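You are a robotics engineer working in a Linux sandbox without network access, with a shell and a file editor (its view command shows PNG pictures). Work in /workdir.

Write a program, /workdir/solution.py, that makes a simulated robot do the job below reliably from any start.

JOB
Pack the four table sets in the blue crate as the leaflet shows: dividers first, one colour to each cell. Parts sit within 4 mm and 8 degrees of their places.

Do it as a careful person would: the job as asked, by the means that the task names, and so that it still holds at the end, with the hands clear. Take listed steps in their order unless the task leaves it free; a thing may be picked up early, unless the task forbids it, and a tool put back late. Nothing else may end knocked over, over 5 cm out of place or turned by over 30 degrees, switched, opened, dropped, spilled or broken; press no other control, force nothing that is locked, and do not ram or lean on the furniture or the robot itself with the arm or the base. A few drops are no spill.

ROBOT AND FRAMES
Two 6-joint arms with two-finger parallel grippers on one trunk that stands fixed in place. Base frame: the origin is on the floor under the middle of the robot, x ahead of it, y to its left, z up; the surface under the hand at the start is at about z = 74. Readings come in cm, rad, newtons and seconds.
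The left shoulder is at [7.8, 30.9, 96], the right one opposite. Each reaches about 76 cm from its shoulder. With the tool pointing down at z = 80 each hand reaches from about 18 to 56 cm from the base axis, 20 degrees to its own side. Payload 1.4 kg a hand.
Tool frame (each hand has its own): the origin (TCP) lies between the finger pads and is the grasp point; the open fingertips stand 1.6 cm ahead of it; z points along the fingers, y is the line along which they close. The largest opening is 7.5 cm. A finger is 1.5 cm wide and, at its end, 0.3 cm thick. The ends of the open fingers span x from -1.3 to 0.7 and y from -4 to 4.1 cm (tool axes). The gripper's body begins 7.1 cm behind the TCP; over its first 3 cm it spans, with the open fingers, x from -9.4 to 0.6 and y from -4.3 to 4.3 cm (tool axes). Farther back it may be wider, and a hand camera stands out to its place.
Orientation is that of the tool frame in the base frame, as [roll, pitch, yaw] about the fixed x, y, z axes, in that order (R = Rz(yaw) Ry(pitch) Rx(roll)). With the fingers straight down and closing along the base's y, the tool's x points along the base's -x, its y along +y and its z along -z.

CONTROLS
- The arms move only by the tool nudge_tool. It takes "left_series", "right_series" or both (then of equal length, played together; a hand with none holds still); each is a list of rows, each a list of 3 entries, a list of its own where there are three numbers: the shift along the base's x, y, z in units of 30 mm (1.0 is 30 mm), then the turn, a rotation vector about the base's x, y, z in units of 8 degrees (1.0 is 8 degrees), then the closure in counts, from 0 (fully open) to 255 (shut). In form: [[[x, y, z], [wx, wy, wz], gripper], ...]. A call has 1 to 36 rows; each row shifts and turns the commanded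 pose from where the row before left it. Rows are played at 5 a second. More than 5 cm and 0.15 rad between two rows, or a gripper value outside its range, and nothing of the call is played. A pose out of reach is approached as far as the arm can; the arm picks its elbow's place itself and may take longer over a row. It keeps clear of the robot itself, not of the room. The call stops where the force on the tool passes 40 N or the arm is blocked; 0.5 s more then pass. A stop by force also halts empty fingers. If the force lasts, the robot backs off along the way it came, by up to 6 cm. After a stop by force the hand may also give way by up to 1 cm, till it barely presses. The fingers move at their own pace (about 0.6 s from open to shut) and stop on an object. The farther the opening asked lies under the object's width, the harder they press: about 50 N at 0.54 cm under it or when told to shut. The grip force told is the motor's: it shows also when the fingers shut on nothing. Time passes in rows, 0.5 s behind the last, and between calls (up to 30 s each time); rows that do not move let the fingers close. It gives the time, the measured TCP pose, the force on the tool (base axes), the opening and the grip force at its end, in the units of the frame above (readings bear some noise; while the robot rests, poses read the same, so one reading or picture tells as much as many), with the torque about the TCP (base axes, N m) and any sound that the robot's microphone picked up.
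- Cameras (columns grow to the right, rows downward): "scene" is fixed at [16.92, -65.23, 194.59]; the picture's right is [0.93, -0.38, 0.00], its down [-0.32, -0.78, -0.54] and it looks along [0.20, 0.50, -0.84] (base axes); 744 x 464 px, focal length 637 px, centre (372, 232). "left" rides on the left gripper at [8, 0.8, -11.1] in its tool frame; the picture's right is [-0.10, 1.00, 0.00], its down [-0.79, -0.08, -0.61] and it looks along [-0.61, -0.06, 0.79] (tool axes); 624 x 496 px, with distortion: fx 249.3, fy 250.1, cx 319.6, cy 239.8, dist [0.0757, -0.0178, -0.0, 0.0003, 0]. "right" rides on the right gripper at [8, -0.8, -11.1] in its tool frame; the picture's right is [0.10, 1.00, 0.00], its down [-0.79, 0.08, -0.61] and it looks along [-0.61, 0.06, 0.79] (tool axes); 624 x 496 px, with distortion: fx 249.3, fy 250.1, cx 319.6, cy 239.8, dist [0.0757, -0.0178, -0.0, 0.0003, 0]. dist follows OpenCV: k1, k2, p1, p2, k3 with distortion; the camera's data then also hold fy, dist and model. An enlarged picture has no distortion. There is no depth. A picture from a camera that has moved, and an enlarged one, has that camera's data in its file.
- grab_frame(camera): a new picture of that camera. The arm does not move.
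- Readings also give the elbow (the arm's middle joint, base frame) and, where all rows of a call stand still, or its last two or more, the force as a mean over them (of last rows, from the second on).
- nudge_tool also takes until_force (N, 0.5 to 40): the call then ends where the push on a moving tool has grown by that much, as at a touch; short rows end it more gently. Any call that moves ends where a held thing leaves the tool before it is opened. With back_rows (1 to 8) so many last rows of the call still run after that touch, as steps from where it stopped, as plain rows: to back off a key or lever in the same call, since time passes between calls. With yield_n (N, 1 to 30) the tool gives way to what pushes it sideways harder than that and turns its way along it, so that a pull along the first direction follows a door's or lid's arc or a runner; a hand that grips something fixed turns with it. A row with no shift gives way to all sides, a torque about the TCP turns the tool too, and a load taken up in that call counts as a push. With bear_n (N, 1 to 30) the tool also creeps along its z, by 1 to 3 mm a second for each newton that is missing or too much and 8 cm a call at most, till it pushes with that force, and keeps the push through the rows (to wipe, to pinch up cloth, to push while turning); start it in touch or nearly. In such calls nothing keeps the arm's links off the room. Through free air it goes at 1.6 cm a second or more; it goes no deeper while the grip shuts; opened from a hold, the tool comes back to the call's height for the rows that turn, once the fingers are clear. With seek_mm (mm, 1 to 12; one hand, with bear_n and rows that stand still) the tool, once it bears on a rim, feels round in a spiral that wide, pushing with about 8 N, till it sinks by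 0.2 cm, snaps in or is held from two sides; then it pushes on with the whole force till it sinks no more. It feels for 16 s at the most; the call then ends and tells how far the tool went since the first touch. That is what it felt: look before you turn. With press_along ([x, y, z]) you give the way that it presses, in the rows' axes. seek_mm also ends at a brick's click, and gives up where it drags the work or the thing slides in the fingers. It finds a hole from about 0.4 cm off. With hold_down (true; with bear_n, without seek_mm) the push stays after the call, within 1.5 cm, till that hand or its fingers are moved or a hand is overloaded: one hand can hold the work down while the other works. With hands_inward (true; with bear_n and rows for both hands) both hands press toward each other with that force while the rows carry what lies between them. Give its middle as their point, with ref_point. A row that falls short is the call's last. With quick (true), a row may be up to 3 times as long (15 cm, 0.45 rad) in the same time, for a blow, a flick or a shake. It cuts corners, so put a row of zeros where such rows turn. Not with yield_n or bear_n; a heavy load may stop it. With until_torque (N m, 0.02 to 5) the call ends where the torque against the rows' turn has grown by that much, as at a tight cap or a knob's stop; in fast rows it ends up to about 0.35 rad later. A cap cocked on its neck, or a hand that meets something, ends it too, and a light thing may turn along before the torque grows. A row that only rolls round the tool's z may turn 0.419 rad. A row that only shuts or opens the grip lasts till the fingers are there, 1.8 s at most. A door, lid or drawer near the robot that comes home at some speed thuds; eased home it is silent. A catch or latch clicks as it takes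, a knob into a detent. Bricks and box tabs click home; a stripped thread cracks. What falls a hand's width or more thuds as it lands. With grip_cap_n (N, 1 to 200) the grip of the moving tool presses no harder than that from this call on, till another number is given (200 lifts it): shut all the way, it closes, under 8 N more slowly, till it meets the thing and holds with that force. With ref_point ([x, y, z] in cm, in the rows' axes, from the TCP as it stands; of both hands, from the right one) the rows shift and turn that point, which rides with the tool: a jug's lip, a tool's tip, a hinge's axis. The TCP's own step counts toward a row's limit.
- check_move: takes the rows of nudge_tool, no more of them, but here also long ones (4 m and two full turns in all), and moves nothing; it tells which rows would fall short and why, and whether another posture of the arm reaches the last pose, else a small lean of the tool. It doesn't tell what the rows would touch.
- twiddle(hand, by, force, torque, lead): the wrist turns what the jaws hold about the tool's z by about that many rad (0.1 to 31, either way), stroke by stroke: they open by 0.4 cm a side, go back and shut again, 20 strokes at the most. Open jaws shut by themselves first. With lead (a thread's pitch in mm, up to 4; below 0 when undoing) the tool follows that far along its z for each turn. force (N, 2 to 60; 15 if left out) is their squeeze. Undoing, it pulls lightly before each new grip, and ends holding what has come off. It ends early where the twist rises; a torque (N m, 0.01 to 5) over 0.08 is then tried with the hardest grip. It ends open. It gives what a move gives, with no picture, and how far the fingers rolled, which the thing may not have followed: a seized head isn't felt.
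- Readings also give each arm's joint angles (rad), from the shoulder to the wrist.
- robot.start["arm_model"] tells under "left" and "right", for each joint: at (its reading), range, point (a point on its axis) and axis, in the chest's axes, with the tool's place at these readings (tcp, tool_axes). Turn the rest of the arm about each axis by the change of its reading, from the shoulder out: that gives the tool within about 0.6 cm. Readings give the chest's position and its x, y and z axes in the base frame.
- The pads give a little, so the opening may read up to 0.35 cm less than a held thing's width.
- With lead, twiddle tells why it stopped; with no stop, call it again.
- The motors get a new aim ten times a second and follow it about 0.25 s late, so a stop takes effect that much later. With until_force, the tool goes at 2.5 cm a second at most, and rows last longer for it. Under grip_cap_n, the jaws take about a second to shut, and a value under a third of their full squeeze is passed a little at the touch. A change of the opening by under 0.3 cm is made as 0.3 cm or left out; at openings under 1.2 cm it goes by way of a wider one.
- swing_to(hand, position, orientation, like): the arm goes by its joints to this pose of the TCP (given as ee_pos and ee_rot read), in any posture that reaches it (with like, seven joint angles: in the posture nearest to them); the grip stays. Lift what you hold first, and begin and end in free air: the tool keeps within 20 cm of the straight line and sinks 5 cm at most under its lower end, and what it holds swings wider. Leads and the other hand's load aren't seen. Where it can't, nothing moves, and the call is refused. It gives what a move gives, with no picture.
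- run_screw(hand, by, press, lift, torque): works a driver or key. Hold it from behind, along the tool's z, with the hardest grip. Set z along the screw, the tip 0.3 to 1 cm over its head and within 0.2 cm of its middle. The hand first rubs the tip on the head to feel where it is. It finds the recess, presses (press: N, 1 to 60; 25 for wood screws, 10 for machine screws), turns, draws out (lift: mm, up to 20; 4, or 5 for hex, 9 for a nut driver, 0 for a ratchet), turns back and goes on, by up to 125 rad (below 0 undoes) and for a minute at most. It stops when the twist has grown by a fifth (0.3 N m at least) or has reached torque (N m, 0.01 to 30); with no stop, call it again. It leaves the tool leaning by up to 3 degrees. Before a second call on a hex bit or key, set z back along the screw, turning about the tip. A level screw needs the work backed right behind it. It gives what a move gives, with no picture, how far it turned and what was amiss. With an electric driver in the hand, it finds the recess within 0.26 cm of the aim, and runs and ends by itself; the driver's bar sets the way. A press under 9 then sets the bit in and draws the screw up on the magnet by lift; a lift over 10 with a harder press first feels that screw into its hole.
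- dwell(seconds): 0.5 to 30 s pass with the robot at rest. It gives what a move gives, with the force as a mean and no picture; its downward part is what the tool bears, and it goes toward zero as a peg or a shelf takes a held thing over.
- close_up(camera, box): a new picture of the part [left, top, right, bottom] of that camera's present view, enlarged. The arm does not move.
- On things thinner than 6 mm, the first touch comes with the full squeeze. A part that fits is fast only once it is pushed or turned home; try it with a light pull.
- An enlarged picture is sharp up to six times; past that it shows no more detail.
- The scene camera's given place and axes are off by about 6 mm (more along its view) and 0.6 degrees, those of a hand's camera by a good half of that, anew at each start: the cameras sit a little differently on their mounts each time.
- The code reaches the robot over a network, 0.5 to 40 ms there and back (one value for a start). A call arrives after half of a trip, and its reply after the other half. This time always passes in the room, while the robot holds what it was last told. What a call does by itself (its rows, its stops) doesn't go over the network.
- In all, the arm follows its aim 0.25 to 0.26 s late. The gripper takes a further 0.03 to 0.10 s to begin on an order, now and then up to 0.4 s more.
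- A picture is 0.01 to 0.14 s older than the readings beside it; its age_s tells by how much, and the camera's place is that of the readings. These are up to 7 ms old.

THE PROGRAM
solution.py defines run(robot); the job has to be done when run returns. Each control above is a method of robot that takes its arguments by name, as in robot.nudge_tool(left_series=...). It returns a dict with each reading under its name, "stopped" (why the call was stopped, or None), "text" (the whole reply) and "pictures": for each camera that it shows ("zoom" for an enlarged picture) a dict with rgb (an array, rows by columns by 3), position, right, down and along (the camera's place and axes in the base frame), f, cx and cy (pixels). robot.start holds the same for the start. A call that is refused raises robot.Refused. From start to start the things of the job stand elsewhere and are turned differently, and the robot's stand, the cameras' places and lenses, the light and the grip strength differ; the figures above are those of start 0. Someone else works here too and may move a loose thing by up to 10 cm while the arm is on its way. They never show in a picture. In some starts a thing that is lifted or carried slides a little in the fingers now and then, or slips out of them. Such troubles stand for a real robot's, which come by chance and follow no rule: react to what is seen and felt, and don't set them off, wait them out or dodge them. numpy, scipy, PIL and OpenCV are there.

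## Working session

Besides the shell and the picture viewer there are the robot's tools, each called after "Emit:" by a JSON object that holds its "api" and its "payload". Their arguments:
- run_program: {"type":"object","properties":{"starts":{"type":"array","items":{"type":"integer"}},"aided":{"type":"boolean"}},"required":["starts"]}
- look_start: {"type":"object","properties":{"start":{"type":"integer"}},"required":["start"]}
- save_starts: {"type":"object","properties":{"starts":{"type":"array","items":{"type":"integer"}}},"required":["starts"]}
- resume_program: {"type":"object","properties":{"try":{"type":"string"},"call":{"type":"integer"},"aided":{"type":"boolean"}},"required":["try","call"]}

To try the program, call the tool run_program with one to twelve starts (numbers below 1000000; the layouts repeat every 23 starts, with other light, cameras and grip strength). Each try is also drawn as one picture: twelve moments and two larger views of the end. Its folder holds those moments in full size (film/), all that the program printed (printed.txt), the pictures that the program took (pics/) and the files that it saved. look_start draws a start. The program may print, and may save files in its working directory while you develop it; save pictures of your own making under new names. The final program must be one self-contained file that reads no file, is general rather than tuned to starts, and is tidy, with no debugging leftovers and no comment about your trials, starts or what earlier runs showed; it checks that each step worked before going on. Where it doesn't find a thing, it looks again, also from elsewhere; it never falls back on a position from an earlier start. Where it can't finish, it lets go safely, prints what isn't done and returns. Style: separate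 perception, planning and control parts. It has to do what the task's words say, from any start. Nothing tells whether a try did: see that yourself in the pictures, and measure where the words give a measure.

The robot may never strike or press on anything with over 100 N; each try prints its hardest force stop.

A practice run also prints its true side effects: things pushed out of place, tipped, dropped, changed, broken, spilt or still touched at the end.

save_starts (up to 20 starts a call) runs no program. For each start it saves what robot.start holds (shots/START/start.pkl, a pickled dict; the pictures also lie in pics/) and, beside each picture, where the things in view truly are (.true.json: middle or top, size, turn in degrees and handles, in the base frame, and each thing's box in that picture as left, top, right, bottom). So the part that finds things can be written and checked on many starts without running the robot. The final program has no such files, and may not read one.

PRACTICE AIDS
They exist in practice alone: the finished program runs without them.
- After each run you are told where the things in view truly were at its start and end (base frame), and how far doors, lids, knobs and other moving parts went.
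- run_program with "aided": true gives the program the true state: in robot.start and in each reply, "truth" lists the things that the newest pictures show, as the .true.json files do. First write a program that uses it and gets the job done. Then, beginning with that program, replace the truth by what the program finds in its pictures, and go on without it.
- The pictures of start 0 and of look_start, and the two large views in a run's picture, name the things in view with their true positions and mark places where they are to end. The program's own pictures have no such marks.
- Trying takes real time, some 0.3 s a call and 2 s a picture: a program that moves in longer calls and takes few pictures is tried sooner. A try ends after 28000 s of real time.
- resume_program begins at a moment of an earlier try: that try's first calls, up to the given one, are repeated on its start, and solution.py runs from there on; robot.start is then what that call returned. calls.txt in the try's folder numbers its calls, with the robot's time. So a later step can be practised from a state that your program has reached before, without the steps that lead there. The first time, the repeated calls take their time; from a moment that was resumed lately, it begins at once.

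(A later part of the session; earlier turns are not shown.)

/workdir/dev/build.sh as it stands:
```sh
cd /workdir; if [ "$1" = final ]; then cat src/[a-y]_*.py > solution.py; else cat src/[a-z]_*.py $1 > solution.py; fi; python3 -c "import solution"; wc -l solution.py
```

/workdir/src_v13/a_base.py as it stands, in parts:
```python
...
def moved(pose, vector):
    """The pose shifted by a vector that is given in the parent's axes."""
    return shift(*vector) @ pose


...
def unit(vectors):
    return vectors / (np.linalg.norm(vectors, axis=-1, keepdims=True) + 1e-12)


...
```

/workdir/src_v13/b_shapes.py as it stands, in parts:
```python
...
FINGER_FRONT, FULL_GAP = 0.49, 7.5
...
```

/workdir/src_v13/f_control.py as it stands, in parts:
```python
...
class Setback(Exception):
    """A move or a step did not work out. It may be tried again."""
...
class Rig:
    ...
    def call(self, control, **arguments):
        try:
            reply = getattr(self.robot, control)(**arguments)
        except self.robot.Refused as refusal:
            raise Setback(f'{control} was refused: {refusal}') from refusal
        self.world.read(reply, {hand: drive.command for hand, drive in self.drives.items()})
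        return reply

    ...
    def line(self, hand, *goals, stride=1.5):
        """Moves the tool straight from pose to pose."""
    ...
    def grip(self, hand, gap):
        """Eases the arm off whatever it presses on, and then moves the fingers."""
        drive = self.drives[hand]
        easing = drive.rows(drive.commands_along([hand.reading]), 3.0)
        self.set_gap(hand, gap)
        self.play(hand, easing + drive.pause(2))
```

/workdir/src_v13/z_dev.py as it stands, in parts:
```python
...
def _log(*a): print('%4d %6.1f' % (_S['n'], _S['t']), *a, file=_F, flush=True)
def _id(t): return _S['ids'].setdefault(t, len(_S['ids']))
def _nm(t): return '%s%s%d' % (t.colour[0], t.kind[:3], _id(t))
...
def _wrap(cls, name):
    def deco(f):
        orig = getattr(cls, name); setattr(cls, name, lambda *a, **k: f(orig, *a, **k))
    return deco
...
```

View /workdir/dev/b.png

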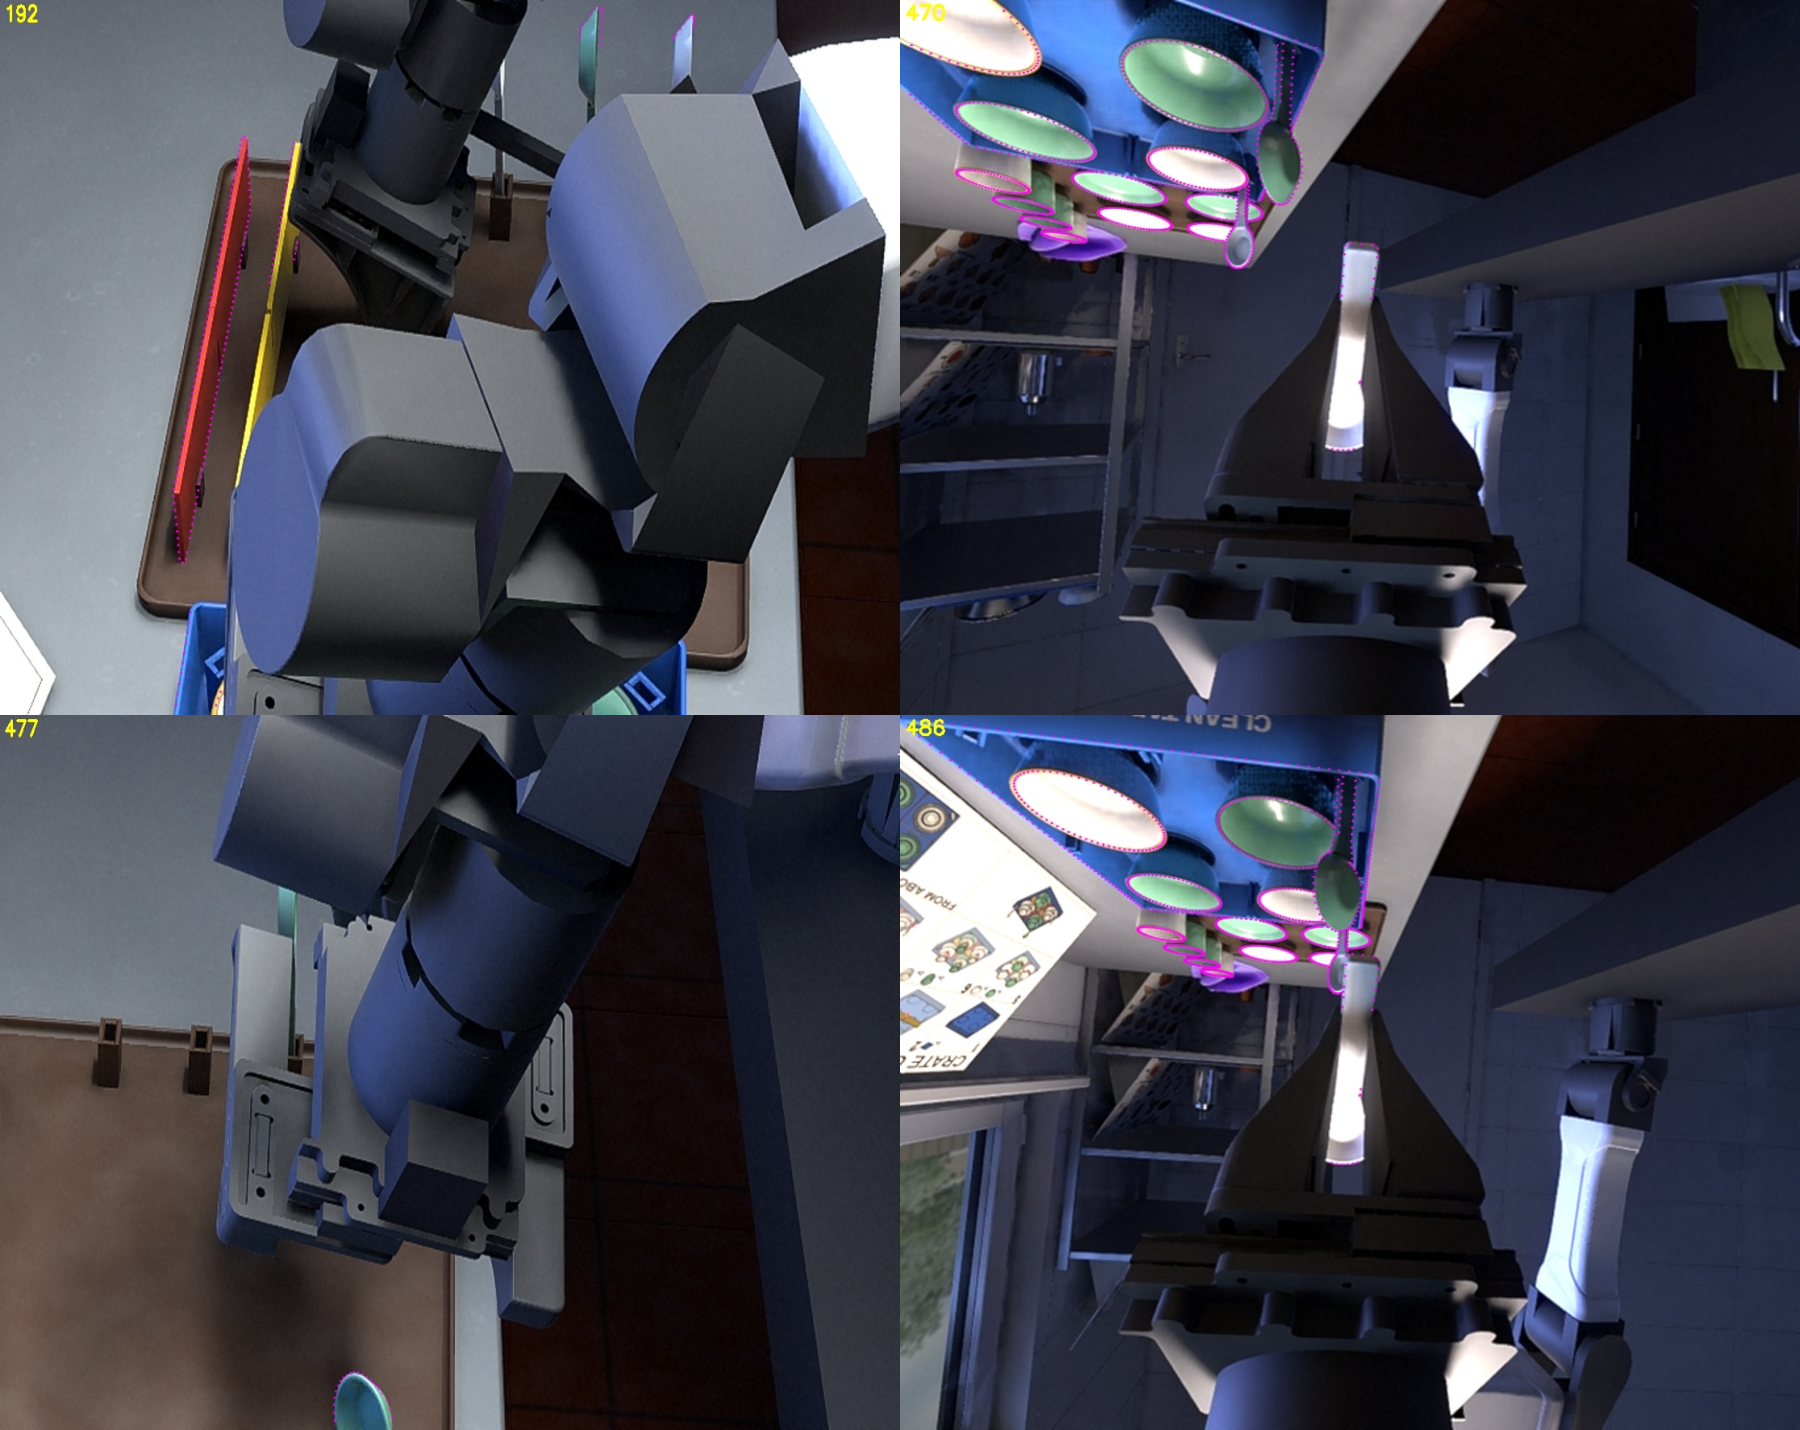

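```bash
cd /workdir && for r in runs/0{1,2}[0-9]_* runs/03[34]_*; do if [ -f $r/log.txt ] && ! grep -q DROPPING $r/log.txt; then grep -n -B4 -E "left the tool|has left the fingers|leaves the tool" $r/log.txt | grep -v "look" | sed -E 's/ +/ /g; s/ dq \[[^]]*\]//' | cut -c1-210 | sed "s|^|${r:5} |" | head -8; fi; done; grep -E "SETBACK|TEXT" runs/034_start274/log.txt | cut -c1-200
```

```text
013_start11 237- 215 342.5 move l by [ 0.17 -0.19 -0.01] miss [-0.1 0.8 -0.1] F [-1 0 2] gap 1.91
013_start11 238- 216 344.0 move l by [-0.15 0.09 -0.44] miss [1.4 0.1 0.9] F [-2 1 4] gap 1.91
013_start11 239- 217 345.1 grip 0 {} -> 0.51 50.1
013_start11 240: 218 348.1 TEXT stopped in row 10 (left hand): the held thing left the tool; the commanded pose is now the measured one ['stopped in row 10 (left hand): the held thing left the tool; the commanded pose is n
016_start7 38- 43 87.5 move l [ 0.11 0.38 -0.01] miss [-0.8 -0.1 -0.1] F [-6 4 2] 2.74
016_start7 39- 44 88.8 move l [0.09 0.13 0.03] miss [-0.1 -0.1 -0.1] F [-2 0 1] 2.74
016_start7 40- 45 91.2 move l [-0.14 0.09 -0.61] miss [ 0.4 -0.1 0.9] F [-5 3 2] 2.74
016_start7 41- 46 93.5 grip 0 {'force': 3} -> 0.56 36.5
016_start7 42: 47 97.6 TEXT stopped in row 17 (left hand): the held thing left the tool; the commanded pose is now the measured one ['stopped in row 17 (left hand): the held thing left the tool; the commanded pose is now 
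016_start7 --
016_start7 89- self.play(hand, drive.rows(drive.commands_along(path), stride) + drive.pause(3))
016_start7 90- ~~~~~~~~~^^^^^^^^^^^^^^^^^^^^^^^^^^^^^^^^^^^^^^^^^^^^^^^^^^^^^^^^^^^^^^^^^^^^^^^
018_start13 206- 226 387.8 move l [ 0.42 -0.28 0.27] miss [-0.7 0.1 -0.2] F [-1 0 2] 1.9
018_start13 207- 227 389.3 move l [-0.16 -0.14 -0.46] miss [0. 0.5 0.1] F [-1 0 2] 1.9
018_start13 208- 228 390.6 grip 0 -> 0.42 50.2
018_start13 209: 229 394.1 TEXT stopped in row 13 (left hand): the held thing left the tool; the commanded pose is now the measured one ['stopped in row 13 (left hand): the held thing left the tool; the commanded pose is n
018_start13 210: 229 394.1 SETBACK the left arm was stopped: stopped in row 13 (left hand): the held thing left the tool; the commanded pose is now the measured one
018_start13 --
018_start13 324- 339 585.2 move l [-0.15 0.17 -0.6 ] miss [ 0.9 -1.1 1.1] F [0 0 3] 1.9
018_start13 325- 340 586.6 grip 0 -> 0.5 49.7
022_start83 656- 734 1067.7 PUT wspo10 [-11.05 11.05 0.4 ] cost 1.9 elbow 1.01
022_start83 657- 735 1074.7 TEXT stopped in row 29 (right hand): the arm was blocked (hand on something outside); the commanded pose is now the measured one ['stops so far: 1', 'stopped in row 29 (right hand): the arm was 
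022_start83 658- 735 1074.7 SETBACK the right arm was stopped: stopped in row 29 (right hand): the arm was blocked (hand on something outside); the commanded pose is now the measured one
022_start83 659- 736 1076.2 PUT wspo10 [-11.05 11.05 0.4 ] cost 1.9 elbow 1.01
022_start83 660: 738 1079.5 TEXT stopped in row 11 (right hand): the held thing left the tool; the commanded pose is now the measured one ['stops so far: 1', 'stopped in row 11 (right hand): the held thing left the tool; t
022_start83 661: 738 1079.5 SETBACK the right arm was stopped: stopped in row 11 (right hand): the held thing left the tool; the commanded pose is now the measured one
025_start149 544- 576 985.4 move l [0.12 0.12 0.07] miss [0.5 1. 0.5] F [3 1 2] 7.47
025_start149 545- 577 987.8 move l [-0.12 -0.04 -0.48] miss [-0.1 -0.2 0.1] F [-1 -1 3] 7.47
025_start149 546- 578 989.1 grip 0 -> 5.66 50.2
025_start149 547: 579 992.5 TEXT stopped in row 12 (left hand): the held thing left the tool; the commanded pose is now the measured one ['stopped in row 12 (left hand): the held thing left the tool; the commanded pose is n
025_start149 548: 579 992.5 SETBACK the left arm was stopped: stopped in row 12 (left hand): the held thing left the tool; the commanded pose is now the measured one
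025_start159 271- 300 497.5 move l [-0.03 -0.2 0.07] miss [ 0. 1. -0.2] F [-3 3 1] 1.9
025_start159 272- 301 498.9 move l [-0.04 -0.14 0.05] miss [-0.5 0.5 -0.1] F [-4 3 2] 1.9
025_start159 273- 302 501.2 move l [-0.22 0.22 -0.75] miss [ 0.6 -1. 0.4] F [-1 2 2] 1.9
025_start159 274- 303 502.6 grip 0 -> 0.45 53.6
025_start159 275: 304 505.5 TEXT stopped in row 9 (left hand): the held thing left the tool; the commanded pose is now the measured one ['stopped in row 9 (left hand): the held thing left the tool; the commanded pose is now
025_start159 276: 304 505.5 SETBACK the left arm was stopped: stopped in row 9 (left hand): the held thing left the tool; the commanded pose is now the measured one
028_start206 343- 390 667.2 move l [ 0.23 -0.02 0.06] miss [ 0.7 -1.5 0.4] F [0 0 1] 1.91
028_start206 344- 391 668.6 move l [-0.07 0.13 -0.01] miss [-0.4 0.2 -0.1] F [-2 1 -1] 1.91
028_start206 345- 392 670.9 move l [-0.23 0.18 -0.73] miss [0.1 0. 1. ] F [-2 4 3] 1.91
028_start206 346- 393 672.3 grip 0 -> 0.47 51.1
028_start206 347: 394 675.0 TEXT stopped in row 8 (left hand): the held thing left the tool; the commanded pose is now the measured one ['stopped in row 8 (left hand): the held thing left the tool; the commanded pose is now
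028_start206 348: 394 675.0 SETBACK the left arm was stopped: stopped in row 8 (left hand): the held thing left the tool; the commanded pose is now the measured one
029_start190 106- 132 206.5 move l [ 0.09 -0.22 0.09] miss [ 0.3 0.1 -0.4] F [2 2 2] 1.9
029_start190 107- 133 208.2 move l [-0.14 -0.06 -0.22] miss [-1.7 -1.2 -1.6] F [-1 0 3] 1.9
029_start190 108- 134 209.6 grip 0 -> 0.22 55.0
029_start190 109: 135 212.8 TEXT stopped in row 12 (left hand): the held thing left the tool; the commanded pose is now the measured one ['stopped in row 12 (left hand): the held thing left the tool; the commanded pose is n
029_start190 110: 135 212.8 SETBACK the left arm was stopped: stopped in row 12 (left hand): the held thing left the tool; the commanded pose is now the measured one
029_start190 --
029_start190 157- 182 296.7 move l [ 1.82 -0.4 1.44] miss [-18.1 4.1 -14.4] F [-3 1 4] 1.94
029_start190 158- 183 298.1 move l [ 1.81 -0.41 1.44] miss [-16.9 4.2 -13.7] F [-1 0 3] 1.94
029_start200 183- 220 344.3 move l [ 2.13 -0.55 1.2 ] miss [-21.3 5.3 -12.1] F [-2 -1 5] 1.98
029_start200 184- 221 347.6 move l [-0.34 -0.01 -0.56] miss [2.4 0.4 5.2] F [-6 -1 8] 1.98
029_start200 185- 222 349.2 move l [-0.32 -0.01 -0.53] miss [3.1 0.6 5. ] F [-8 -2 11] 1.98
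029_start200 186- 222 349.2 SETBACK the left hand has met something
029_start200 187: 224 352.9 TEXT stopped in row 5 (left hand): the held thing left the tool; the commanded pose is now the measured one ['stopped in row 5 (left hand): the held thing left the tool; the commanded pose is now
029_start200 188: 224 352.9 SETBACK the left arm was stopped: stopped in row 5 (left hand): the held thing left the tool; the commanded pose is now the measured one
029_start208 193- 224 389.1 move l [-5.26 10.78 -3.17] miss [0.9 0.2 2.2] F [-4 -2 3] 1.92
029_start208 195- 226 391.9 move l [ 1.93 0.26 -3.14] miss [-14.3 -3.2 -4.9] F [-13 -1 12] 1.99
029_start208 196- 226 391.9 SETBACK the left hand has met something
029_start208 197: 228 396.2 TEXT stopped in row 8 (left hand): the held thing left the tool; the commanded pose is now the measured one ['stopped in row 8 (left hand): the held thing left the tool; the commanded pose is now
029_start208 198: 228 396.2 SETBACK the left arm was stopped: stopped in row 8 (left hand): the held thing left the tool; the commanded pose is now the measured one
029_start208 --
029_start208 202- 233 413.8 move l [ 5.64 -1.04 -6.13] miss [-1.9 1. -1.2] F [0 3 4] 1.92
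029_start208 204- 235 416.4 move l [ 1.61 -0.21 -2.94] miss [-13.3 1.3 -2.9] F [-14 0 14] 1.99
033_start237 349- 406 638.4 move l [-0.17 0.11 -0.06] miss [-1.8 -1.7 -3.5] F [1 0 1] 7.46
033_start237 350- 407 639.7 move l [0.09 0.21 0.24] miss [ 1.1 -0. 0.7] F [0 1 1] 7.46
033_start237 351- 408 642.1 move l [-0.03 -0.02 -0.14] miss [-0.4 0.2 -0.7] F [-3 -3 4] 7.46
033_start237 352- 409 643.4 grip 0 -> 5.47 60.0
033_start237 353: 410 646.6 TEXT stopped in row 11 (left hand): the held thing left the tool; the commanded pose is now the measured one ['stopped in row 11 (left hand): the held thing left the tool; the commanded pose is n
033_start237 354: 410 646.6 SETBACK stopped in row 11 (left hand): the held thing left the tool; the commanded pose is now the measured one
033_start244 735- 812 1339.1 move l [-0.25 -0.05 -0.54] miss [ 0.3 -0. 0.3] F [-1 0 2] 7.49
033_start244 736- 813 1340.5 grip 0 -> 5.53 52.0
033_start244 737- 814 1343.4 move l [ 0.03 -0.02 6.53] miss [-2.9 -1.1 -2.9] F [-1 0 -6] 5.53
033_start244 738- 814 1343.4 PUT gcup4 [6.47 6.47 1.7 ] cost 0.2 elbow 1.44
033_start244 739: 815 1346.2 TEXT stopped in row 7 (left hand): the held thing left the tool; the commanded pose is now the measured one ['heard: thud', 'stopped in row 7 (left hand): the held thing left the tool; the comma
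033_start244 740: 815 1346.2 SETBACK stopped in row 7 (left hand): the held thing left the tool; the commanded pose is now the measured one
034_start274 300- 353 556.3 move l [-0.25 0.14 -0.54] miss [0.2 0.4 0.7] F [1 0 2] 1.95
034_start274 301- 354 557.6 grip 0 -> 0.42 53.9
034_start274 302- 355 560.5 move l [0.05 0.02 6.49] miss [-1.2 2.7 -1.2] F [-1 1 -5] 0.42
034_start274 303- 355 560.5 PUT wbow17 [-6.47 6.47 0.9 ] cost 0.0 elbow 1.91
034_start274 304: 356 563.0 TEXT stopped in row 7 (left hand): the held thing left the tool; the commanded pose is now the measured one ['stopped in row 7 (left hand): the held thing left the tool; the commanded pose is now
034_start274 305: 356 563.0 SETBACK stopped in row 7 (left hand): the held thing left the tool; the commanded pose is now the measured one
 356  563.0 TEXT stopped in row 7 (left hand): the held thing left the tool; the commanded pose is now the measured one ['stopped in row 7 (left hand): the held thing left the tool; the commanded pose
 356  563.0 SETBACK stopped in row 7 (left hand): the held thing left the tool; the commanded pose is now the measured one
```

```bash
cd /workdir && cat > dev/x7.py <<'EOF'
_MAXSB = 22
_CNT = Counter(); _RNG = np.random.default_rng()
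_DROPS = {('bowl', _RNG.integers(1, 5)), ('spoon', _RNG.integers(1, 5))} | {('cup', k) for k in _RNG.choice([1, 2, 3, 4], 2, replace=False)}
@_wrap(Handler, 'draw_out')
def _(o, p, t, hold, held):
    fresh = t.upright and not t.in_crate and _id(t) < 18
    o(p, t, hold, held)
    if not fresh: return
    _CNT[t.kind] += 1
    if (t.kind, _CNT[t.kind]) in _DROPS:
        h = hold.hand; a = _RNG.uniform(-1, 1); toward = unit((p.world.crate.pose - h.pose)[:3, 3] * (1, 1, 0))
        p.rig.line(h, moved(h.pose, 2.5 * a * Z if a < 0 else a * (7 * toward + 1.5 * Z)))
        _log('TEXT DROPPING', _nm(t), round(a, 2))
        p.rig.grip(h, min(FULL_GAP, h.gap + 1.2)); p.rig.call('dwell', seconds=0.6); p.rig.grip(h, 0)
        raise Setback('the held thing left the tool')
EOF
python3 dev/t6.py div,spo 0 3 7 10 16 21 | cut -c1-250; sh dev/build.sh dev/x7.py; rm -rf src_v13; cp -r src src_v13
```

```text
0 [44 12]  dR1.9(o-5 t22 l2 e1.01) dR3.4(o-3 t35 l7 e0.89) sR0.4>L0.8 sR2.8 sR2.4 sR1.0 3s
3 [40  7]  dR0.2(o-3 t8 l0 e1.32) dR0.6(o-3 t8 l2 e1.15) sR0.0>L2.5e sR0.0>R0.8 sR0.0>L0.0 sR0.0 4s
7 [50 27]  dR6.8H(o-10 t45 l7 e0.74)(o-6 t8 l0 e1.47) dR10.5H(o-10 t45 l15 e0.67)(o-6 t8 l0 e1.75) sR2.5e>L2.6e sL0.4>L2.7e sL2.2 sL1.4 8s
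10 [50  7]  dR8.6(o-3 t35 l12 e0.70) dR13.9(o-5 t22 l20 e0.75) sR1.8e>L1.4 sR0.0>R1.5 sR2.1 sR0.2 5s
16 [54 27]  dR5.0H(o-10 t45 l5 e0.79)(o-6 t8 l0 e1.09) dR7.3H(o-10 t45 l12 e0.73)(o-6 t8 l0 e1.45) sR4.8e>L3.9e sL0.4>L4.0e sL3.4 sL1.4 8s
21 [44 27]  dR1.5H(o-10 t45 l0 e1.14)(o-6 t8 l0 e1.77) dR2.2H(o-10 t45 l2 e0.90)(o-6 t8 l0 e2.01) sR0.3>L1.6 sR3.3 sL1.4 sL1.0 5s
2848 solution.py
```

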